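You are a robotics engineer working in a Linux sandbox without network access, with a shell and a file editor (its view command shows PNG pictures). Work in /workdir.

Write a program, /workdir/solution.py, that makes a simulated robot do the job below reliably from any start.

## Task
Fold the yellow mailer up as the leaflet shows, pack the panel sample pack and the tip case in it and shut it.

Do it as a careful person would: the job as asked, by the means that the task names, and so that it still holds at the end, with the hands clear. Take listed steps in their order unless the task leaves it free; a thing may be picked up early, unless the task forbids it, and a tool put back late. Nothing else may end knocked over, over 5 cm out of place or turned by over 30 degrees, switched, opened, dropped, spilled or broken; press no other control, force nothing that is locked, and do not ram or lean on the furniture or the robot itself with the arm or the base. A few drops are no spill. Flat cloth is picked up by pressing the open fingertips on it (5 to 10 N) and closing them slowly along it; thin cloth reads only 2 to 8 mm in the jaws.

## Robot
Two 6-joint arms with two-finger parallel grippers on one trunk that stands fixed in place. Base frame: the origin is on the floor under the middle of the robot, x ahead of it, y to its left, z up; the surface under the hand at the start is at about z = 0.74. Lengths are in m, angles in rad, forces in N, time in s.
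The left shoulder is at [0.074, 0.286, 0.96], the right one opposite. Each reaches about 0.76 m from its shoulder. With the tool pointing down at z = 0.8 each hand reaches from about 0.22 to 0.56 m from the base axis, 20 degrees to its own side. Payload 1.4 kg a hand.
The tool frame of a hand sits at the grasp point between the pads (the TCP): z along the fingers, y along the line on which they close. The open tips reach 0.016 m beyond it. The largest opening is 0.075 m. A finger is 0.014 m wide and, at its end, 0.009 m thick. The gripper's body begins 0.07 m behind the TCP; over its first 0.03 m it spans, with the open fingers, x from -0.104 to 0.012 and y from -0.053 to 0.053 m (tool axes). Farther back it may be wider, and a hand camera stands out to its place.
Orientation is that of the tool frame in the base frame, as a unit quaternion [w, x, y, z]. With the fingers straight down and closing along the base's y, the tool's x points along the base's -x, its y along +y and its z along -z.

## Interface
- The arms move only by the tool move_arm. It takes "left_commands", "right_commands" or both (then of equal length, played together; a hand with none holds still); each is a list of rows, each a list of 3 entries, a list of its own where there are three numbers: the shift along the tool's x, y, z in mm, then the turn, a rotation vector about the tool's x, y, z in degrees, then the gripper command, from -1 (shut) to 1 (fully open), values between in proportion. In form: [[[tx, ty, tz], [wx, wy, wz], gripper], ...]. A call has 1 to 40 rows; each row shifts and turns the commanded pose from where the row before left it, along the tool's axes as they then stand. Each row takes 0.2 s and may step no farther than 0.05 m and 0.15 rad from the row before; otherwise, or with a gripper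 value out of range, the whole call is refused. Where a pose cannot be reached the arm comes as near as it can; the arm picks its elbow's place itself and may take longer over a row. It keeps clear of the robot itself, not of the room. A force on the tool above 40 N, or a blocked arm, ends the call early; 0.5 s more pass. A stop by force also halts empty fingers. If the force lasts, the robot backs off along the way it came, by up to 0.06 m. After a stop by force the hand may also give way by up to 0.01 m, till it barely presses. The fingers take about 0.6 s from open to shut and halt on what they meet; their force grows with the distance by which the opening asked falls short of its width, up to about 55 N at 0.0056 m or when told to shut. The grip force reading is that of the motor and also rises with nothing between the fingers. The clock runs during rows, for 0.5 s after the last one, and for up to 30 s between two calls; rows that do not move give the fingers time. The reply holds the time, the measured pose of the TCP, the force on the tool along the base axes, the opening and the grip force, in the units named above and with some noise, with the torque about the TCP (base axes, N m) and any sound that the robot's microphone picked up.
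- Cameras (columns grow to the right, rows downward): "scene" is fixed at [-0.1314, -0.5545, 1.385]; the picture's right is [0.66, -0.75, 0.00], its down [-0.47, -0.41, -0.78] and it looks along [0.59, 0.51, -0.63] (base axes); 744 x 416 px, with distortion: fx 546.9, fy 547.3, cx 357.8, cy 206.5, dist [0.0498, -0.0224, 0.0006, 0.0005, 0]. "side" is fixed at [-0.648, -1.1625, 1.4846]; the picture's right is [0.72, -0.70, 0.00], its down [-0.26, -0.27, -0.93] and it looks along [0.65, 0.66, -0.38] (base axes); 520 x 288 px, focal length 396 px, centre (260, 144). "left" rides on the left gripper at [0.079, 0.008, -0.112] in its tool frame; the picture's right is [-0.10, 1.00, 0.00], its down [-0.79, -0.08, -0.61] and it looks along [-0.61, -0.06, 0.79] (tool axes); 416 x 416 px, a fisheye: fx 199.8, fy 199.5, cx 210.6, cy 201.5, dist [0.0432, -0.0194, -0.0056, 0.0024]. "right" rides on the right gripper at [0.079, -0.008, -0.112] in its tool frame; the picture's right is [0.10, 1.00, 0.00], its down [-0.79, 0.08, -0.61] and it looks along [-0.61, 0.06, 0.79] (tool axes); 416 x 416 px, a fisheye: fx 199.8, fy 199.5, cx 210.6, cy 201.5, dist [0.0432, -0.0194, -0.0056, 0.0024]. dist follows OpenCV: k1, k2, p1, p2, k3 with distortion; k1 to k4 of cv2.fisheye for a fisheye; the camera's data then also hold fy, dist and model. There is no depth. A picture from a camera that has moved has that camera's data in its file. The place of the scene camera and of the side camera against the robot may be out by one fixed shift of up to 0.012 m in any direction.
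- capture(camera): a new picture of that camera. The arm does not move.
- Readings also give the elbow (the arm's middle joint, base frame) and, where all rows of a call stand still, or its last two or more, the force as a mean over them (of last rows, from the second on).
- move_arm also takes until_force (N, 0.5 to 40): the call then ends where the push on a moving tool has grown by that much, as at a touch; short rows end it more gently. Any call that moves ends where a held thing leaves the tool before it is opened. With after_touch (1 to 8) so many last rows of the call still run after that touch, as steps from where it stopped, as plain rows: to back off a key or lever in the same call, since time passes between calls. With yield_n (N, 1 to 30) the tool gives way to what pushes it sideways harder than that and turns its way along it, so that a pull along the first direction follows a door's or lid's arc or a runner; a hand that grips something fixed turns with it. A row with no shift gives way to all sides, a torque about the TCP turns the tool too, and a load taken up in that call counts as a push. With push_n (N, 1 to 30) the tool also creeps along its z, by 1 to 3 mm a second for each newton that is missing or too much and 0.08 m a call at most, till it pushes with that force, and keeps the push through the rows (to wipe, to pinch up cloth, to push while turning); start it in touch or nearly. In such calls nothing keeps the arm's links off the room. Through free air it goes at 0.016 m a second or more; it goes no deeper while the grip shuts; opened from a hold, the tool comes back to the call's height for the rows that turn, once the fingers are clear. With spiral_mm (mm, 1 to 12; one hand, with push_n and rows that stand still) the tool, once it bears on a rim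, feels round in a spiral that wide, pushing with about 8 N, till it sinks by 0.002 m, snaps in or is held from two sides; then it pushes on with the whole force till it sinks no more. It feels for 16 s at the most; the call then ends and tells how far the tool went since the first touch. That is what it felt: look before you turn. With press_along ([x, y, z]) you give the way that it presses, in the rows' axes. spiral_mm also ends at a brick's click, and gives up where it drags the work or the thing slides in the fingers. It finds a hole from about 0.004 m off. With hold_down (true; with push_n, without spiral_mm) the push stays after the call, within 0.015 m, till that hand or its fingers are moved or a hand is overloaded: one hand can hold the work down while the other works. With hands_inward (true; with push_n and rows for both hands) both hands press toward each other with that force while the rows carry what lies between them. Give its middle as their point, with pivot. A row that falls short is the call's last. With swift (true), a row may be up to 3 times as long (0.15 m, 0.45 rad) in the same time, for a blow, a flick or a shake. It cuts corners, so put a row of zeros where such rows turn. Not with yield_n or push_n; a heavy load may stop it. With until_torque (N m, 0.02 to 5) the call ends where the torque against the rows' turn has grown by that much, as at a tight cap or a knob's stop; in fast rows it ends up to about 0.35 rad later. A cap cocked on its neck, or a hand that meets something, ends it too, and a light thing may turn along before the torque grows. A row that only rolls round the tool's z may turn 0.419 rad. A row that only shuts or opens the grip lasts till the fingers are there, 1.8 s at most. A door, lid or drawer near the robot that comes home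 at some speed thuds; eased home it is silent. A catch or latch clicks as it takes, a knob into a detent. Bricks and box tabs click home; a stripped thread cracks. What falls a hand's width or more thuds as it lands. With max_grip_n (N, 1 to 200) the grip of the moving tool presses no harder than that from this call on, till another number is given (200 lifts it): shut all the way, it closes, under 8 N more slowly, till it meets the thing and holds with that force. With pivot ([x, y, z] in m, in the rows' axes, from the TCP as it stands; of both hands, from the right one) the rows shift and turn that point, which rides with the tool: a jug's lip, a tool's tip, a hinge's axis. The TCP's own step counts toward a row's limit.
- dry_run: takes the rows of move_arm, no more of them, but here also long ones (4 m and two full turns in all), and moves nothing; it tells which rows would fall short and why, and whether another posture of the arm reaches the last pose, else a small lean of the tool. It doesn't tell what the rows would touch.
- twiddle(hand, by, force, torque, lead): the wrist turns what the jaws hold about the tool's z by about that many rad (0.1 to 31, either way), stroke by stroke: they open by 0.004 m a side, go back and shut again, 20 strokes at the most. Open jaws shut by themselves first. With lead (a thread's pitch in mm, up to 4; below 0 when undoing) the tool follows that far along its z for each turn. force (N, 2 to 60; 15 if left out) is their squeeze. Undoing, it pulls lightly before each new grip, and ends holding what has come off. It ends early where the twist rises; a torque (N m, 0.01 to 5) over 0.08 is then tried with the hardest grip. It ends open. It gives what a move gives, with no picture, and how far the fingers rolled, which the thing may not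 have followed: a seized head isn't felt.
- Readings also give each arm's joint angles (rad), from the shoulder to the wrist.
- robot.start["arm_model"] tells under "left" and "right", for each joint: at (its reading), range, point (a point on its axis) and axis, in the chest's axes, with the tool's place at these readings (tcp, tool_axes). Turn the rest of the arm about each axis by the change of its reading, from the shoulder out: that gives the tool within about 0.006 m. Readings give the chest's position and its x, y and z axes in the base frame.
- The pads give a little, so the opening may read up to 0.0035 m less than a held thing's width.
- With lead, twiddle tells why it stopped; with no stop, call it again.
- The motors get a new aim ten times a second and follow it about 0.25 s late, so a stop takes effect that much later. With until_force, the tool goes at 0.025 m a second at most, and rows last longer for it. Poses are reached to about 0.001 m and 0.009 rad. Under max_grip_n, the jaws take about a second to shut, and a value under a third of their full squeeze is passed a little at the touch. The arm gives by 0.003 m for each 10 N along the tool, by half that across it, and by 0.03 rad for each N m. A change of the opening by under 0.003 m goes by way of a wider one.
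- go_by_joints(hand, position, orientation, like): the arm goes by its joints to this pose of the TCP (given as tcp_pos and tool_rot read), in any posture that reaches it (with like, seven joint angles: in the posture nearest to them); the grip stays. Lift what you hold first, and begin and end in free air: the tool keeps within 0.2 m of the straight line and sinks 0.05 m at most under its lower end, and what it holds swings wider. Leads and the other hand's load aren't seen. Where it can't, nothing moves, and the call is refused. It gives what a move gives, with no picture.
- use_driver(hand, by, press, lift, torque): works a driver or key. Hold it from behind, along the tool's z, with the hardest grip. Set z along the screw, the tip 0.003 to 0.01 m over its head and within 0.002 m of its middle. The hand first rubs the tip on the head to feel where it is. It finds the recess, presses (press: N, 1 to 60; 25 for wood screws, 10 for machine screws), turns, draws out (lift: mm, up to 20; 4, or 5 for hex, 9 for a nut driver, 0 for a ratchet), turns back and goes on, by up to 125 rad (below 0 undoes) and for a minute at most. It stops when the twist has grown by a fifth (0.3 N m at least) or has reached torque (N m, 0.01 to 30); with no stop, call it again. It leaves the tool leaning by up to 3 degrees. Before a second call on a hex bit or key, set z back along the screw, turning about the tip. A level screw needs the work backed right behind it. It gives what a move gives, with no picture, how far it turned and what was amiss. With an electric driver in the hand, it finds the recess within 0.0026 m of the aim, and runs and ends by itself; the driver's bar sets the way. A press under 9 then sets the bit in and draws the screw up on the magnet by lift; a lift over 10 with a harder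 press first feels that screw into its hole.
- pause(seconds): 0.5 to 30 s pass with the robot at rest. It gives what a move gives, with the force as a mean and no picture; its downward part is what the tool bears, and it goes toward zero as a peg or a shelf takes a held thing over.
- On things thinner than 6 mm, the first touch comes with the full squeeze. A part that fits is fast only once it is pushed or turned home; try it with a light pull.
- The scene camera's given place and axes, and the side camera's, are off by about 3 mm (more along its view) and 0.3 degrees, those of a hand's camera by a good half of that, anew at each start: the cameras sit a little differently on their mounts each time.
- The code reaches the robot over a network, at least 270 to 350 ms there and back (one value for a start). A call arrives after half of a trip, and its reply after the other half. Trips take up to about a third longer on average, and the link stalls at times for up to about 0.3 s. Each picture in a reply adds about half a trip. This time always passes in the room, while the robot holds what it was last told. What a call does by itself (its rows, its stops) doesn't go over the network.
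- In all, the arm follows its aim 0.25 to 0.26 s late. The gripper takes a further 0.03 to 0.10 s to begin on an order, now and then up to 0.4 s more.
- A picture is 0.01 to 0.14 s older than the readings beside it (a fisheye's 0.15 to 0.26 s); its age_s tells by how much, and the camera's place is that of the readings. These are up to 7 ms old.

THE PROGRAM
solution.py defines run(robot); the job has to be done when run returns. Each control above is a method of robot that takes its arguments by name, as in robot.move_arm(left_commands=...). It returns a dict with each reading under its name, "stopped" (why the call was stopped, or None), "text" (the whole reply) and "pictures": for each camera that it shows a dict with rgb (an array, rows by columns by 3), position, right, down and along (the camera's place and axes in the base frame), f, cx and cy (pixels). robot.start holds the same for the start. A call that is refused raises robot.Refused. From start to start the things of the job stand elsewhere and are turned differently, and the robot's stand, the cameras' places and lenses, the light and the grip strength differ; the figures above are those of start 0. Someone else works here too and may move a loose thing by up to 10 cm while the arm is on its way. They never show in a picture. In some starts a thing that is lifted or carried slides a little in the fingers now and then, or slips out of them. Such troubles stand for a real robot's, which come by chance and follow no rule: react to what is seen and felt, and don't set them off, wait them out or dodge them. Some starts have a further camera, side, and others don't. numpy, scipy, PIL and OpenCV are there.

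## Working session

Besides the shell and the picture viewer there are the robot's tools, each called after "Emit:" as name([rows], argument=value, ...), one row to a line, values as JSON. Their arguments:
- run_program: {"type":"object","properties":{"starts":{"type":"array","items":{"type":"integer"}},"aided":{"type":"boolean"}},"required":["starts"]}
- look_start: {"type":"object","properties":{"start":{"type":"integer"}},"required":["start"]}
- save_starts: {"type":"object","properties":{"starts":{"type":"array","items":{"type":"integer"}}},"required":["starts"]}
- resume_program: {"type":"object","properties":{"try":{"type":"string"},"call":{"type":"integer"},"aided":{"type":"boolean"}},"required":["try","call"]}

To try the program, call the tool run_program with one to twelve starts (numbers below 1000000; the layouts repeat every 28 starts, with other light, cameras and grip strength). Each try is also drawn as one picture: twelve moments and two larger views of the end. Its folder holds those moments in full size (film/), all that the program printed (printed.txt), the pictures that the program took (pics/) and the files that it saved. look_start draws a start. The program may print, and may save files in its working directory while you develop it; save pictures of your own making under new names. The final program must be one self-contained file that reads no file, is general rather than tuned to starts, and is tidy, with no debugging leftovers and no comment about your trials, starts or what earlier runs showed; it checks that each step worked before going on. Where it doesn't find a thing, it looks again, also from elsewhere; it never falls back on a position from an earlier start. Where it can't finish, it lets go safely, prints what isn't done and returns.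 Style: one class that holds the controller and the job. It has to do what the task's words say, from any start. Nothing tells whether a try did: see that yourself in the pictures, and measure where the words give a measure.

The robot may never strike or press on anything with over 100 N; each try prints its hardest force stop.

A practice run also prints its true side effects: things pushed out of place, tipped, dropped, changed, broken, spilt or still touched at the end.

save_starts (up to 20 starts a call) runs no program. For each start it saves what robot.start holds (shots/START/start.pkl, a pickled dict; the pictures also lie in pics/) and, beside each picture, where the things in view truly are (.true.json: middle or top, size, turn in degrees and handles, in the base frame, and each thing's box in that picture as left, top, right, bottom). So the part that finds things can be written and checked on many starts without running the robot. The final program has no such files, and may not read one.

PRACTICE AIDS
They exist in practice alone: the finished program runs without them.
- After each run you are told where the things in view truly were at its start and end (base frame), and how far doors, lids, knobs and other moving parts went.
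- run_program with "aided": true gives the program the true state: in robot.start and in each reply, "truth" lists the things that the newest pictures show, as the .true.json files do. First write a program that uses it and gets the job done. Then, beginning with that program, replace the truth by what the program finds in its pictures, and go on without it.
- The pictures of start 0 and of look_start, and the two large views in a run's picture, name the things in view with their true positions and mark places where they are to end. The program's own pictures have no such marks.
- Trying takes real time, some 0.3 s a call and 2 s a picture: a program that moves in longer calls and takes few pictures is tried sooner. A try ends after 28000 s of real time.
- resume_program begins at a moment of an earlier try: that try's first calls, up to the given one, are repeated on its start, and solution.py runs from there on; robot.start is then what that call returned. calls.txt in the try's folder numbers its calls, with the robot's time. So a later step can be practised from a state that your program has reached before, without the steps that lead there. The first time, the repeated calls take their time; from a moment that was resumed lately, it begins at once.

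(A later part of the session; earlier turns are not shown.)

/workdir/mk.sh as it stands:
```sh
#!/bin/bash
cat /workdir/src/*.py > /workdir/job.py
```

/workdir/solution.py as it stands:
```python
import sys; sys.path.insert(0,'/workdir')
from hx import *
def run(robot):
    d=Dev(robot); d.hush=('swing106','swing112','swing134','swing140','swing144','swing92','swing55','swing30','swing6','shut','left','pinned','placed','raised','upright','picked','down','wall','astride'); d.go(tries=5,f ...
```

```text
truly, at the start (base frame, m): yellow mailer middle [0.345, -0.197, 0.741], turned 159.0 degrees; panel sample pack middle [0.386, 0.01, 0.749], turned -131.0 degrees; yellow mailer inside top [0.344, -0.2, 0.743], turned 159.0 degrees; tip case middle [0.537, 0.001, 0.748], turned 105.0 degrees; yellow mailer back wall middle [0.315, -0.275, 0.741], turned to 0.0 degrees (shut 90.0, open 0.0); yellow mailer lid middle [0.285, -0.351, 0.741], turned to -0.0 degrees (shut 90.0, open 0.0); yellow mailer right back ear middle [0.214, -0.234, 0.741], turned to 0.0 degrees (shut 90.0, open 0.0); yellow mailer right lid wing middle [0.193, -0.315, 0.741], turned to 0.0 degrees (shut 90.0, open 0.0); yellow mailer right outer wall middle [0.235, -0.154, 0.741], turned to 0.0 degrees (shut 90.0, open 0.0); yellow mailer right front ear middle [0.274, -0.081, 0.741], turned to -0.0 degrees (shut 90.0, open 0.0); yellow mailer left back ear middle [0.417, -0.313, 0.741], turned to 0.0 degrees (shut 90.0, open 0.0); yellow mailer left lid wing middle [0.377, -0.387, 0.741], turned to 0.0 degrees (shut 90.0, open 0.0); yellow mailer tuck flap middle [0.257, -0.424, 0.741], turned to -0.0 degrees (shut 90.0, open 0.0); yellow mailer right wall top middle [0.205, -0.142, 0.741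], turned to 0.0 degrees (shut 90.0, open 0.0); yellow mailer left outer wall middle [0.455, -0.239, 0.741], turned to -0.0 degrees (shut 90.0, open 0.0); yellow mailer right inner wall middle [0.175, -0.13, 0.741], turned to 0.0 degrees (shut 90.0, open 0.0)
truly, at the end (base frame, m): yellow mailer middle [0.409, -0.186, 0.741], turned -88.0 degrees; panel sample pack middle [0.395, -0.195, 0.752], turned 91.0 degrees; tip case middle [0.446, -0.187, 0.751], turned -87.0 degrees; yellow mailer right wall top middle [0.412, -0.271, 0.801], turned to 88.2 degrees (shut 90.0, open 0.0); yellow mailer right front ear middle [0.38, -0.272, 0.771], turned to 89.4 degrees (shut 90.0, open 0.0); driver card middle [0.156, -0.46, 0.76], turned -130.0 degrees; yellow mailer right outer wall middle [0.412, -0.274, 0.771], turned to 89.5 degrees (shut 90.0, open 0.0); yellow mailer right lid wing middle [0.416, -0.259, 0.777], turned to 98.5 degrees (shut 90.0, open 0.0); yellow mailer right inner wall middle [0.412, -0.267, 0.772], turned to 91.1 degrees (shut 90.0, open 0.0); yellow mailer front wall middle [0.353, -0.188, 0.771], turned to 85.8 degrees (shut 90.0, open 0.0); yellow mailer tuck flap middle [0.359, -0.188, 0.77], turned to 84.5 degrees (shut 90.0, open 0.0); yellow mailer lid middle [0.413, -0.186, 0.798], turned to 94.6 degrees (shut 90.0, open 0.0); brake nut middle [0.081, -0.407, 0.747], turned -135.0 degrees; yellow mailer right back ear middle [0.443, -0.27, 0.77], turned to 89.4 degrees (shut 90.0, open 0.0); wire spool middle [0.088, -0.513, 0.757], turned -135.0 degrees; yellow mailer left wall top middle [0.406, -0.101, 0.801], turned to 84.4 degrees (shut 90.0, open 0.0)
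truly, parts that move: yellow mailer back wall turns from 90 (shut) to 0 (open) degrees: 0 at the start, 0 to 0 on the way, 0 at the end; yellow mailer lid turns from 90 (shut) to 0 (open) degrees: -0 at the start, -0 to -0 on the way, -0 at the end; yellow mailer right back ear turns from 90 (shut) to 0 (open) degrees: 0 at the start, 0 to 0 on the way, 0 at the end; yellow mailer right lid wing turns from 90 (shut) to 0 (open) degrees: 0 at the start, 0 to 0 on the way, 0 at the end; yellow mailer right outer wall turns from 90 (shut) to 0 (open) degrees: 0 at the start, 0 to 0 on the way, 0 at the end; yellow mailer right front ear turns from 90 (shut) to 0 (open) degrees: -0 at the start, -0 to -0 on the way, -0 at the end; yellow mailer left back ear turns from 90 (shut) to 0 (open) degrees: 0 at the start, 0 to 0 on the way, 0 at the end; yellow mailer left lid wing turns from 90 (shut) to 0 (open) degrees: 0 at the start, 0 to 0 on the way, 0 at the end
The mailer is folded, packed and shut.
 fm:1 rfw:4 fb:0 fbw:1 ffw:1 flbe:1 flfe:1 frbe:1 frfe:1 rrw:1 rlw:1 ptc:1 psp:1 frw:1 ftf:1 flw:1 sl:1

start 41: the program ran to its end; ended at 1326 s after 598 calls; force stops 1, the hardest at 40 N; side effects: none; picture: runs/094_start41/film.png
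truly, at the start (base frame, m): yellow mailer middle [0.309, -0.202, 0.741], turned -170.0 degrees; panel sample pack middle [0.581, -0.087, 0.749], turned -70.0 degrees; yellow mailer inside top [0.31, -0.206, 0.743], turned -170.0 degrees; tip case middle [0.615, 0.028, 0.748], turned 167.0 degrees; yellow mailer back wall middle [0.324, -0.284, 0.741], turned to -0.0 degrees (shut 90.0, open 0.0); yellow mailer right back ear middle [0.217, -0.302, 0.741], turned to 0.0 degrees (shut 90.0, open 0.0); yellow mailer front wall middle [0.294, -0.12, 0.741], turned to 0.0 degrees (shut 90.0, open 0.0); yellow mailer left back ear middle [0.431, -0.264, 0.741], turned to 0.0 degrees (shut 90.0, open 0.0); yellow mailer right outer wall middle [0.193, -0.223, 0.741], turned to -0.0 degrees (shut 90.0, open 0.0); yellow mailer left outer wall middle [0.425, -0.181, 0.741], turned to -0.0 degrees (shut 90.0, open 0.0); yellow mailer lid middle [0.339, -0.365, 0.741], turned to -0.0 degrees (shut 90.0, open 0.0); yellow mailer right wall top middle [0.161, -0.229, 0.741], turned to 0.0 degrees (shut 90.0, open 0.0); yellow mailer left wall top middle [0.458, -0.175, 0.741], turned to 0.0 degrees (shut 90.0, open 0.0); yellow mailer right front ear middle [0.188, -0.141, 0.741], turned to -0.0 degrees (shut 90.0, open 0.0); yellow mailer left front ear middle [0.402, -0.102, 0.741], turned to -0.0 degrees (shut 90.0, open 0.0); yellow mailer right lid wing middle [0.242, -0.383, 0.741], turned to 0.0 degrees (shut 90.0, open 0.0)
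truly, at the end (base frame, m): yellow mailer middle [0.4, -0.145, 0.741], turned -86.0 degrees; panel sample pack middle [0.388, -0.154, 0.752], turned -86.0 degrees; tip case middle [0.437, -0.15, 0.751], turned 96.0 degrees; driver card middle [0.226, -0.46, 0.76], turned -130.0 degrees; brake nut middle [0.152, -0.407, 0.747], turned -135.0 degrees; yellow mailer right wall top middle [0.406, -0.231, 0.801], turned to 89.4 degrees (shut 90.0, open 0.0); yellow mailer right front ear middle [0.373, -0.233, 0.771], turned to 89.4 degrees (shut 90.0, open 0.0); wire spool middle [0.159, -0.513, 0.757], turned -135.0 degrees; yellow mailer right outer wall middle [0.406, -0.234, 0.771], turned to 89.5 degrees (shut 90.0, open 0.0); yellow mailer right inner wall middle [0.405, -0.227, 0.772], turned to 89.9 degrees (shut 90.0, open 0.0); yellow mailer right lid wing middle [0.409, -0.219, 0.777], turned to 97.6 degrees (shut 90.0, open 0.0); brake disc middle [0.057, -0.361, 0.744], turned -135.0 degrees; pressure washer middle [0.081, -0.449, 0.744], turned -135.0 degrees; yellow mailer front wall middle [0.343, -0.149, 0.771], turned to 85.4 degrees (shut 90.0, open 0.0); yellow mailer tuck flap middle [0.35, -0.149, 0.77], turned to 84.4 degrees (shut 90.0, open 0.0); yellow mailer lid middle [0.403, -0.145, 0.798], turned to 94.7 degrees (shut 90.0, open 0.0)
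truly, parts that move: yellow mailer back wall turns from 90 (shut) to 0 (open) degrees: -0 at the start, -0 to -0 on the way, -0 at the end; yellow mailer right back ear turns from 90 (shut) to 0 (open) degrees: 0 at the start, 0 to 0 on the way, 0 at the end; yellow mailer front wall turns from 90 (shut) to 0 (open) degrees: 0 at the start, 0 to 0 on the way, 0 at the end; yellow mailer left back ear turns from 90 (shut) to 0 (open) degrees: 0 at the start, 0 to 0 on the way, 0 at the end; yellow mailer right outer wall turns from 90 (shut) to 0 (open) degrees: -0 at the start, -0 to -0 on the way, 0 at the end; yellow mailer left outer wall turns from 90 (shut) to 0 (open) degrees: -0 at the start, -0 to -0 on the way, 0 at the end; yellow mailer lid turns from 90 (shut) to 0 (open) degrees: -0 at the start, -0 to -0 on the way, -0 at the end; yellow mailer right wall top turns from 90 (shut) to 0 (open) degrees: 0 at the start, 0 to 0 on the way, 0 at the end
The mailer is folded, packed and shut.
 fm:1 rfw:4 fb:0 fbw:1 ffw:1 flbe:1 flfe:1 frbe:1 frfe:1 rrw:1 rlw:1 ptc:1 psp:1 frw:1 ftf:1 flw:1 sl:1

start 42: the program ran to its end; ended at 1506 s after 651 calls; force stops 0; side effects: none; picture: runs/094_start42/film.png
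truly, at the start (base frame, m): yellow mailer middle [0.309, -0.195, 0.741], turned -138.0 degrees; panel sample pack middle [0.531, -0.033, 0.749], turned -98.0 degrees; yellow mailer inside top [0.311, -0.198, 0.743], turned -138.0 degrees; tip case middle [0.659, -0.073, 0.748], turned 156.0 degrees; yellow mailer left front ear middle [0.334, -0.061, 0.741], turned to -0.0 degrees (shut 90.0, open 0.0); yellow mailer back wall middle [0.365, -0.257, 0.741], turned to -0.0 degrees (shut 90.0, open 0.0); yellow mailer front wall middle [0.253, -0.133, 0.741], turned to 0.0 degrees (shut 90.0, open 0.0); yellow mailer right back ear middle [0.283, -0.329, 0.741], turned to 0.0 degrees (shut 90.0, open 0.0); yellow mailer lid middle [0.42, -0.318, 0.741], turned to -0.0 degrees (shut 90.0, open 0.0); yellow mailer right lid wing middle [0.347, -0.384, 0.741], turned to 0.0 degrees (shut 90.0, open 0.0); yellow mailer left outer wall middle [0.396, -0.116, 0.741], turned to -0.0 degrees (shut 90.0, open 0.0); yellow mailer left wall top middle [0.421, -0.094, 0.741], turned to 0.0 degrees (shut 90.0, open 0.0); yellow mailer right outer wall middle [0.221, -0.274, 0.741], turned to -0.0 degrees (shut 90.0, open 0.0); yellow mailer left back ear middle [0.444, -0.183, 0.741], turned to 0.0 degrees (shut 90.0, open 0.0); yellow mailer left inner wall middle [0.445, -0.072, 0.741], turned to 0.0 degrees (shut 90.0, open 0.0); yellow mailer left lid wing middle [0.493, -0.252, 0.741], turned to 0.0 degrees (shut 90.0, open 0.0)
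truly, at the end (base frame, m): yellow mailer middle [0.429, -0.133, 0.741], turned -87.0 degrees; panel sample pack middle [0.415, -0.138, 0.752], turned 93.0 degrees; yellow mailer inside top [0.433, -0.133, 0.743], turned -87.0 degrees; tip case middle [0.466, -0.14, 0.751], turned -85.0 degrees; driver card middle [0.226, -0.46, 0.76], turned -130.0 degrees; brake nut middle [0.152, -0.407, 0.747], turned -135.0 degrees; yellow mailer right wall top middle [0.433, -0.218, 0.801], turned to 88.9 degrees (shut 90.0, open 0.0); yellow mailer right front ear middle [0.4, -0.22, 0.772], turned to 89.4 degrees (shut 90.0, open 0.0); wire spool middle [0.159, -0.513, 0.757], turned -135.0 degrees; yellow mailer right outer wall middle [0.433, -0.222, 0.771], turned to 89.5 degrees (shut 90.0, open 0.0); brake disc middle [0.057, -0.361, 0.744], turned -135.0 degrees; yellow mailer right inner wall middle [0.433, -0.215, 0.772], turned to 90.4 degrees (shut 90.0, open 0.0); pressure washer middle [0.081, -0.449, 0.744], turned -135.0 degrees; yellow mailer right lid wing middle [0.44, -0.206, 0.777], turned to 99.2 degrees (shut 90.0, open 0.0); yellow mailer front wall middle [0.372, -0.136, 0.771], turned to 84.1 degrees (shut 90.0, open 0.0); yellow mailer tuck flap middle [0.381, -0.135, 0.77], turned to 81.2 degrees (shut 90.0, open 0.0)
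truly, parts that move: yellow mailer left front ear turns from 90 (shut) to 0 (open) degrees: -0 at the start, -0 to 0.2 on the way, 0.2 at the end; yellow mailer back wall turns from 90 (shut) to 0 (open) degrees: -0 at the start, -0 to -0 on the way, -0 at the end; yellow mailer front wall turns from 90 (shut) to 0 (open) degrees: 0 at the start, 0 to 0 on the way, 0 at the end; yellow mailer right back ear turns from 90 (shut) to 0 (open) degrees: 0 at the start, 0 to 0 on the way, 0 at the end; yellow mailer lid turns from 90 (shut) to 0 (open) degrees: -0 at the start, -0 to -0 on the way, -0 at the end; yellow mailer right lid wing turns from 90 (shut) to 0 (open) degrees: 0 at the start, 0 to 0 on the way, 0 at the end; yellow mailer left outer wall turns from 90 (shut) to 0 (open) degrees: -0 at the start, -0 to -0 on the way, 0 at the end; yellow mailer left wall top turns from 90 (shut) to 0 (open) degrees: 0 at the start, 0 to 0 on the way, 0 at the end
The mailer is folded, packed and shut.
 fm:1 rfw:5 fb:0 fbw:1 ffw:1 flbe:1 flfe:1 frbe:1 frfe:1 rrw:1 rlw:1 ptc:1 psp:1 frw:1 ftf:1 flw:1 sl:1

start 44: the program ran to its end; ended at 1341 s after 594 calls; force stops 0; side effects: none; picture: runs/094_start44/film.png
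truly, at the start (base frame, m): yellow mailer middle [0.308, -0.127, 0.741], turned -136.0 degrees; panel sample pack middle [0.489, 0.072, 0.749], turned -80.0 degrees; yellow mailer inside top [0.311, -0.13, 0.743], turned -136.0 degrees; tip case middle [0.524, -0.039, 0.748], turned -121.0 degrees; yellow mailer left front ear middle [0.33, 0.007, 0.741], turned to -0.0 degrees (shut 90.0, open 0.0); yellow mailer front wall middle [0.251, -0.067, 0.741], turned to 0.0 degrees (shut 90.0, open 0.0); yellow mailer left outer wall middle [0.393, -0.045, 0.741], turned to -0.0 degrees (shut 90.0, open 0.0); yellow mailer left wall top middle [0.417, -0.023, 0.741], turned to 0.0 degrees (shut 90.0, open 0.0); yellow mailer right back ear middle [0.287, -0.262, 0.741], turned to 0.0 degrees (shut 90.0, open 0.0); yellow mailer left inner wall middle [0.44, 0.0, 0.741], turned to 0.0 degrees (shut 90.0, open 0.0); yellow mailer back wall middle [0.366, -0.187, 0.741], turned to -0.0 degrees (shut 90.0, open 0.0); yellow mailer right lid wing middle [0.352, -0.315, 0.741], turned to 0.0 degrees (shut 90.0, open 0.0); yellow mailer right outer wall middle [0.223, -0.209, 0.741], turned to -0.0 degrees (shut 90.0, open 0.0); yellow mailer lid middle [0.423, -0.247, 0.741], turned to -0.0 degrees (shut 90.0, open 0.0); yellow mailer right front ear middle [0.173, -0.143, 0.741], turned to -0.0 degrees (shut 90.0, open 0.0); yellow mailer right wall top middle [0.199, -0.231, 0.741], turned to 0.0 degrees (shut 90.0, open 0.0)
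truly, at the end (base frame, m): yellow mailer middle [0.413, -0.194, 0.741], turned -93.0 degrees; panel sample pack middle [0.396, -0.202, 0.752], turned -94.0 degrees; yellow mailer inside top [0.417, -0.194, 0.743], turned -93.0 degrees; tip case middle [0.444, -0.201, 0.751], turned -92.0 degrees; yellow mailer right wall top middle [0.408, -0.279, 0.801], turned to 85.2 degrees (shut 90.0, open 0.0); yellow mailer right front ear middle [0.375, -0.277, 0.772], turned to 89.4 degrees (shut 90.0, open 0.0); driver card middle [0.156, -0.46, 0.76], turned -130.0 degrees; yellow mailer right outer wall middle [0.408, -0.282, 0.771], turned to 89.5 degrees (shut 90.0, open 0.0); yellow mailer right lid wing middle [0.411, -0.267, 0.777], turned to 98.9 degrees (shut 90.0, open 0.0); yellow mailer right inner wall middle [0.408, -0.275, 0.772], turned to 94.1 degrees (shut 90.0, open 0.0); yellow mailer front wall middle [0.356, -0.19, 0.771], turned to 84.0 degrees (shut 90.0, open 0.0); yellow mailer lid middle [0.415, -0.194, 0.798], turned to 93.4 degrees (shut 90.0, open 0.0); yellow mailer tuck flap middle [0.362, -0.191, 0.77], turned to 85.8 degrees (shut 90.0, open 0.0); brake nut middle [0.081, -0.407, 0.747], turned -135.0 degrees; yellow mailer right back ear middle [0.438, -0.28, 0.77], turned to 89.5 degrees (shut 90.0, open 0.0); leaflet middle [0.488, -0.499, 0.873], turned -129.0 degrees
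truly, parts that move: yellow mailer left front ear turns from 90 (shut) to 0 (open) degrees: -0 at the start, -0 to -0 on the way, 0 at the end; yellow mailer front wall turns from 90 (shut) to 0 (open) degrees: 0 at the start, 0 to 0.1 on the way, 0.1 at the end; yellow mailer left outer wall turns from 90 (shut) to 0 (open) degrees: -0 at the start, -0 to -0 on the way, 0 at the end; yellow mailer left wall top turns from 90 (shut) to 0 (open) degrees: 0 at the start, 0 to 0 on the way, 0 at the end; yellow mailer right back ear turns from 90 (shut) to 0 (open) degrees: 0 at the start, 0 to 0 on the way, 0 at the end; yellow mailer left inner wall turns from 90 (shut) to 0 (open) degrees: 0 at the start, 0 to 0 on the way, 0 at the end; yellow mailer back wall turns from 90 (shut) to 0 (open) degrees: -0 at the start, -0 to -0 on the way, -0 at the end; yellow mailer right lid wing turns from 90 (shut) to 0 (open) degrees: 0 at the start, 0 to 0 on the way, 0 at the end
The mailer is folded, packed and shut.
 fm:1 rfw:3 fb:0 fbw:1 ffw:1 flbe:1 flfe:1 frbe:1 frfe:1 rrw:1 rlw:1 ptc:1 psp:1 frw:1 ftf:1 flw:1 sl:1

start 45: the program ran to its end; ended at 1658 s after 704 calls; force stops 1, the hardest at 40 N; side effects: none; picture: runs/094_start45/film.png
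truly, at the start (base frame, m): yellow mailer middle [0.313, -0.295, 0.741], turned -126.0 degrees; panel sample pack middle [0.494, 0.061, 0.749], turned 113.0 degrees; yellow mailer inside top [0.316, -0.297, 0.743], turned -126.0 degrees; tip case middle [0.649, -0.11, 0.748], turned 110.0 degrees; yellow mailer back wall middle [0.38, -0.344, 0.741], turned to -0.0 degrees (shut 90.0, open 0.0); yellow mailer left front ear middle [0.31, -0.159, 0.741], turned to -0.0 degrees (shut 90.0, open 0.0); yellow mailer right outer wall middle [0.243, -0.39, 0.741], turned to -0.0 degrees (shut 90.0, open 0.0); yellow mailer right back ear middle [0.315, -0.431, 0.741], turned to 0.0 degrees (shut 90.0, open 0.0); yellow mailer front wall middle [0.245, -0.246, 0.741], turned to 0.0 degrees (shut 90.0, open 0.0); yellow mailer right wall top middle [0.224, -0.417, 0.741], turned to 0.0 degrees (shut 90.0, open 0.0); yellow mailer right front ear middle [0.182, -0.335, 0.741], turned to -0.0 degrees (shut 90.0, open 0.0); yellow mailer left outer wall middle [0.382, -0.199, 0.741], turned to -0.0 degrees (shut 90.0, open 0.0); yellow mailer lid middle [0.447, -0.392, 0.741], turned to -0.0 degrees (shut 90.0, open 0.0); yellow mailer left back ear middle [0.443, -0.255, 0.741], turned to 0.0 degrees (shut 90.0, open 0.0); yellow mailer left inner wall middle [0.42, -0.146, 0.741], turned to 0.0 degrees (shut 90.0, open 0.0); yellow mailer right lid wing middle [0.389, -0.472, 0.741], turned to 0.0 degrees (shut 90.0, open 0.0)
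truly, at the end (base frame, m): yellow mailer middle [0.412, -0.24, 0.741], turned -92.0 degrees; panel sample pack middle [0.397, -0.246, 0.752], turned -91.0 degrees; yellow mailer inside top [0.416, -0.24, 0.743], turned -92.0 degrees; tip case middle [0.449, -0.242, 0.751], turned -91.0 degrees; yellow mailer right wall top middle [0.409, -0.325, 0.801], turned to 87.4 degrees (shut 90.0, open 0.0); yellow mailer right front ear middle [0.377, -0.324, 0.771], turned to 89.5 degrees (shut 90.0, open 0.0); yellow mailer lid middle [0.415, -0.24, 0.798], turned to 93.5 degrees (shut 90.0, open 0.0); yellow mailer front wall middle [0.356, -0.238, 0.771], turned to 85.3 degrees (shut 90.0, open 0.0); yellow mailer right lid wing middle [0.413, -0.313, 0.777], turned to 99.2 degrees (shut 90.0, open 0.0); yellow mailer tuck flap middle [0.362, -0.238, 0.77], turned to 85.7 degrees (shut 90.0, open 0.0); yellow mailer right outer wall middle [0.409, -0.328, 0.771], turned to 89.5 degrees (shut 90.0, open 0.0); yellow mailer right inner wall middle [0.41, -0.321, 0.772], turned to 91.9 degrees (shut 90.0, open 0.0); yellow mailer right back ear middle [0.44, -0.326, 0.77], turned to 89.5 degrees (shut 90.0, open 0.0); brake nut middle [0.152, -0.477, 0.747], turned -135.0 degrees; driver card middle [0.226, -0.53, 0.76], turned -130.0 degrees; yellow mailer left wall top middle [0.415, -0.154, 0.801], turned to 83.2 degrees (shut 90.0, open 0.0)
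truly, parts that move: yellow mailer back wall turns from 90 (shut) to 0 (open) degrees: -0 at the start, -0 to -0 on the way, -0 at the end; yellow mailer left front ear turns from 90 (shut) to 0 (open) degrees: -0 at the start, -0 to -0 on the way, 0 at the end; yellow mailer right outer wall turns from 90 (shut) to 0 (open) degrees: -0 at the start, -0 to -0 on the way, -0 at the end; yellow mailer right back ear turns from 90 (shut) to 0 (open) degrees: 0 at the start, 0 to 0 on the way, 0 at the end; yellow mailer front wall turns from 90 (shut) to 0 (open) degrees: 0 at the start, 0 to 0.1 on the way, 0.1 at the end; yellow mailer right wall top turns from 90 (shut) to 0 (open) degrees: 0 at the start, 0 to 0 on the way, 0 at the end; yellow mailer right front ear turns from 90 (shut) to 0 (open) degrees: -0 at the start, -0 to -0 on the way, -0 at the end; yellow mailer left outer wall turns from 90 (shut) to 0 (open) degrees: -0 at the start, -0 to -0 on the way, 0 at the end
While folding the back wall: the right hand missed the front.
While folding the back wall: stopped in row 2 (left hand): the force on the tool passed it
While packing the sample pack: the sample pack has moved.
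The mailer is folded, packed and shut.
 fm:1 rfw:2 fb:0 fbw:3 ffw:1 flbe:1 flfe:1 frbe:1 frfe:1 rrw:1 rlw:1 ptc:3 psp:2 frw:1 ftf:2 flw:1 sl:1

start 47: the program ran to its end; ended at 1196 s after 524 calls; force stops 0; side effects: none; picture: runs/094_start47/film.png
truly, at the start (base frame, m): yellow mailer middle [0.417, -0.006, 0.741], turned -122.0 degrees; panel sample pack middle [0.506, 0.271, 0.749], turned -19.0 degrees; yellow mailer inside top [0.421, -0.008, 0.743], turned -122.0 degrees; tip case middle [0.562, 0.352, 0.748], turned 23.0 degrees; yellow mailer right outer wall middle [0.354, -0.106, 0.741], turned to -0.0 degrees (shut 90.0, open 0.0); yellow mailer right front ear middle [0.29, -0.054, 0.741], turned to -0.0 degrees (shut 90.0, open 0.0); yellow mailer right wall top middle [0.337, -0.134, 0.741], turned to 0.0 degrees (shut 90.0, open 0.0); yellow mailer right inner wall middle [0.319, -0.161, 0.741], turned to 0.0 degrees (shut 90.0, open 0.0); yellow mailer front wall middle [0.347, 0.038, 0.741], turned to 0.0 degrees (shut 90.0, open 0.0); yellow mailer right back ear middle [0.429, -0.142, 0.741], turned to 0.0 degrees (shut 90.0, open 0.0); yellow mailer left front ear middle [0.406, 0.13, 0.741], turned to -0.0 degrees (shut 90.0, open 0.0); yellow mailer back wall middle [0.488, -0.051, 0.741], turned to -0.0 degrees (shut 90.0, open 0.0); yellow mailer left inner wall middle [0.515, 0.149, 0.741], turned to 0.0 degrees (shut 90.0, open 0.0); yellow mailer left wall top middle [0.498, 0.121, 0.741], turned to 0.0 degrees (shut 90.0, open 0.0); yellow mailer right lid wing middle [0.505, -0.178, 0.741], turned to 0.0 degrees (shut 90.0, open 0.0); yellow mailer left outer wall middle [0.48, 0.094, 0.741], turned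 to -0.0 degrees (shut 90.0, open 0.0)
truly, at the end (base frame, m): yellow mailer middle [0.414, -0.04, 0.741], turned -86.0 degrees; panel sample pack middle [0.401, -0.045, 0.752], turned 93.0 degrees; yellow mailer inside top [0.418, -0.04, 0.743], turned -86.0 degrees; tip case middle [0.444, -0.044, 0.751], turned -87.0 degrees; feed gear middle [0.28, -0.38, 0.744], turned -90.0 degrees; brake disc middle [0.295, -0.315, 0.744], turned -90.0 degrees; feed gear middle [0.28, -0.44, 0.744], turned -90.0 degrees; pressure washer middle [0.375, -0.36, 0.744], turned -90.0 degrees; feed roller middle [0.28, -0.5, 0.745], turned -90.0 degrees; brake nut middle [0.395, -0.28, 0.747], turned -90.0 degrees; wire spool middle [0.475, -0.35, 0.757], turned -90.0 degrees; feed roller middle [0.28, -0.56, 0.745], turned -90.0 degrees; yellow mailer right wall top middle [0.419, -0.125, 0.8], turned to 91.0 degrees (shut 90.0, open 0.0); yellow mailer right front ear middle [0.386, -0.127, 0.772], turned to 89.4 degrees (shut 90.0, open 0.0); driver card middle [0.485, -0.265, 0.76], turned -85.0 degrees; yellow mailer right outer wall middle [0.419, -0.128, 0.771], turned to 89.5 degrees (shut 90.0, open 0.0)
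truly, parts that move: yellow mailer right outer wall turns from 90 (shut) to 0 (open) degrees: -0 at the start, -0 to 0.2 on the way, 0.2 at the end; yellow mailer right front ear turns from 90 (shut) to 0 (open) degrees: -0 at the start, -0 to -0 on the way, 0 at the end; yellow mailer right wall top turns from 90 (shut) to 0 (open) degrees: 0 at the start, 0 to 0 on the way, 0 at the end; yellow mailer right inner wall turns from 90 (shut) to 0 (open) degrees: 0 at the start, 0 to 0 on the way, 0 at the end; yellow mailer front wall turns from 90 (shut) to 0 (open) degrees: 0 at the start, 0 to 0.1 on the way, 0.1 at the end; yellow mailer right back ear turns from 90 (shut) to 0 (open) degrees: 0 at the start, 0 to 0 on the way, 0 at the end; yellow mailer left front ear turns from 90 (shut) to 0 (open) degrees: -0 at the start, -0 to -0 on the way, -0 at the end; yellow mailer back wall turns from 90 (shut) to 0 (open) degrees: -0 at the start, -0 to -0 on the way, -0 at the end
The mailer is folded, packed and shut.
 fm:1 rfw:3 fb:0 fbw:1 ffw:1 flbe:1 flfe:1 frbe:1 frfe:1 rrw:1 rlw:1 ptc:1 psp:1 frw:1 ftf:1 flw:1 sl:1

start 50: the program ran to its end; ended at 1465 s after 675 calls; force stops 1, the hardest at 40 N; side effects: none; picture: runs/094_start50/film.png
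truly, at the start (base frame, m): yellow mailer middle [0.323, -0.167, 0.741], turned -135.0 degrees; panel sample pack middle [0.544, -0.098, 0.749], turned 53.0 degrees; yellow mailer inside top [0.326, -0.17, 0.743], turned -135.0 degrees; tip case middle [0.35, 0.063, 0.748], turned -68.0 degrees; yellow mailer back wall middle [0.382, -0.227, 0.741], turned to -0.0 degrees (shut 90.0, open 0.0); yellow mailer lid middle [0.44, -0.284, 0.741], turned to -0.0 degrees (shut 90.0, open 0.0); yellow mailer right back ear middle [0.304, -0.302, 0.741], turned to 0.0 degrees (shut 90.0, open 0.0); yellow mailer left front ear middle [0.342, -0.032, 0.741], turned to -0.0 degrees (shut 90.0, open 0.0); yellow mailer right lid wing middle [0.371, -0.354, 0.741], turned to 0.0 degrees (shut 90.0, open 0.0); yellow mailer right outer wall middle [0.24, -0.251, 0.741], turned to -0.0 degrees (shut 90.0, open 0.0); yellow mailer left back ear middle [0.458, -0.149, 0.741], turned to 0.0 degrees (shut 90.0, open 0.0); yellow mailer left lid wing middle [0.51, -0.215, 0.741], turned to 0.0 degrees (shut 90.0, open 0.0); yellow mailer front wall middle [0.264, -0.108, 0.741], turned to 0.0 degrees (shut 90.0, open 0.0); yellow mailer right wall top middle [0.216, -0.274, 0.741], turned to 0.0 degrees (shut 90.0, open 0.0); yellow mailer tuck flap middle [0.495, -0.34, 0.741], turned to -0.0 degrees (shut 90.0, open 0.0); yellow mailer left outer wall middle [0.407, -0.084, 0.741], turned to -0.0 degrees (shut 90.0, open 0.0)
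truly, at the end (base frame, m): yellow mailer middle [0.391, -0.132, 0.741], turned -83.0 degrees; panel sample pack middle [0.375, -0.122, 0.752], turned 99.0 degrees; yellow mailer inside top [0.395, -0.132, 0.743], turned -83.0 degrees; tip case middle [0.424, -0.131, 0.751], turned 97.0 degrees; yellow mailer right wall top middle [0.401, -0.217, 0.8], turned to 90.5 degrees (shut 90.0, open 0.0); yellow mailer right front ear middle [0.37, -0.22, 0.77], turned to 89.5 degrees (shut 90.0, open 0.0); driver card middle [0.12, -0.495, 0.76], turned -130.0 degrees; yellow mailer right outer wall middle [0.401, -0.22, 0.771], turned to 89.5 degrees (shut 90.0, open 0.0); yellow mailer right inner wall middle [0.4, -0.213, 0.771], turned to 88.8 degrees (shut 90.0, open 0.0); yellow mailer right lid wing middle [0.403, -0.205, 0.777], turned to 98.6 degrees (shut 90.0, open 0.0); yellow mailer front wall middle [0.337, -0.138, 0.771], turned to 88.6 degrees (shut 90.0, open 0.0); yellow mailer tuck flap middle [0.341, -0.138, 0.77], turned to 85.1 degrees (shut 90.0, open 0.0); yellow mailer lid middle [0.394, -0.132, 0.798], turned to 94.1 degrees (shut 90.0, open 0.0); yellow mailer right back ear middle [0.432, -0.213, 0.77], turned to 89.5 degrees (shut 90.0, open 0.0); leaflet middle [0.511, -0.497, 0.873], turned -140.0 degrees; wire spool middle [0.053, -0.548, 0.757], turned -135.0 degrees
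truly, parts that move: yellow mailer back wall turns from 90 (shut) to 0 (open) degrees: -0 at the start, -0 to -0 on the way, -0 at the end; yellow mailer lid turns from 90 (shut) to 0 (open) degrees: -0 at the start, -0 to -0 on the way, -0 at the end; yellow mailer right back ear turns from 90 (shut) to 0 (open) degrees: 0 at the start, 0 to 0 on the way, 0 at the end; yellow mailer left front ear turns from 90 (shut) to 0 (open) degrees: -0 at the start, -0 to 0.2 on the way, 0.2 at the end; yellow mailer right lid wing turns from 90 (shut) to 0 (open) degrees: 0 at the start, 0 to 0 on the way, 0 at the end; yellow mailer right outer wall turns from 90 (shut) to 0 (open) degrees: -0 at the start, -0 to -0 on the way, -0 at the end; yellow mailer left back ear turns from 90 (shut) to 0 (open) degrees: 0 at the start, 0 to 0 on the way, 0 at the end; yellow mailer left lid wing turns from 90 (shut) to 0 (open) degrees: 0 at the start, 0 to 0 on the way, 0 at the end
While packing the sample pack: the right arm fell short.
The mailer is folded, packed and shut.
 fm:1 rfw:4 fb:0 fbw:1 ffw:1 flbe:1 flfe:1 frbe:1 frfe:1 rrw:1 rlw:1 ptc:1 psp:2 frw:1 ftf:1 flw:1 sl:1
```

```bash
cd /workdir; cp solution.py stub.py; cat fin.sh; ./fin.sh; wc -l final.py; python3 -m py_compile final.py && echo ok; tail -40 final.py; ls runs | tail -15
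```

```text
#!/bin/bash
# fin.sh : job.py without the notes -> final.py
cd /workdir; ./mk.sh
python3 - <<'P'
import re
s=open('job.py').read()
s=s.replace('''    def note(self, *what):
        pass

''','')
s=re.sub(r'(?m)^ *self\.note\(.*\n','',s)
s=re.sub(r'(?m)^ *self\.why = .*\n','',s)
open('final.py','w').write(s)
compile(s,'final.py','exec')
P
wc -l final.py
2293 final.py
2293 final.py
ok
        yield "folding the front wall", lambda: self.angle("front") > (66 if self.tried["front crease"] else 78), self.crease_front
        for side in (-1, 1):
            for wall in ("back", "front"):
                yield f"folding the {HAND[side]} {wall} ear", bent(f"{wall} ear{END[side]}", 76), partial(self.fold_ear, side, wall)
        for side in (1, -1):
            yield f"rolling the {HAND[side]} wall", partial(self.locked.__contains__, side), partial(self.roll_side, side)
        for name in ITEMS:
            yield f"packing the {name}", partial(self.packed.__contains__, name), partial(self.pack, name)
        yield "folding the right wing", bent("wing+", 88), partial(self.fold_wing, 1)
        yield "folding the tuck flap", bent("tuck", 48), self.fold_tuck
        yield "folding the left wing", bent("wing-", 88), partial(self.fold_wing, -1)
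        yield "shutting the lid", lambda: self.lid_slope() < 12, self.shut_lid

    def achieve(self, what, done, action, tries=14):
        """Work at a step till it is seen to be done. Places of the box where it has failed are less liked."""
        self.setbacks = []
        for _ in range(tries):
            if done():
                return True
            try:
                action()
            except Mishap as mishap:
                print(f"While {what}: {mishap}.")
                self.recover()
            except Impasse as impasse:
                print(f"While {what}: {impasse}.")
                return False
            self.setbacks.append(self.state[BOX].copy())
        return done()

    def run(self):
        steps = list(self.steps())
        while steps and self.achieve(*steps[0]):
            steps.pop(0)
        self.recover(look=False)
        print("Not done: " + ", ".join(step[0] for step in steps) if steps else "The mailer is folded, packed and shut.")


def run(robot):
    MailerJob(robot).run()
093_start51
093_start54
093_start55
094_start28
094_start29
094_start33
094_start34
094_start38
094_start40
094_start41
094_start42
094_start44
094_start45
094_start47
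094_start50
```

```bash
cd /workdir; cp final.py solution.py; grep -n "open(\|truth\|import " solution.py | head -30; ls runs | sed 's/.*start//' | sort -n | uniq | tr '\n' ' '
```

```text
7:import contextlib
8:import re
9:from collections import Counter
10:from functools import partial
11:from itertools import chain, islice
13:import cv2
14:import numpy as np
15:from scipy import ndimage
16:from scipy.sparse.csgraph import shortest_path
17:from scipy.spatial.transform import Rotation
0 1 2 3 4 5 6 8 9 10 11 12 13 14 15 16 17 18 19 20 21 22 23 24 25 26 27 28 29 30 31 32 33 34 36 37 38 39 40 41 42 43 44 45 46 47 48 49 50 51 54 55 
```

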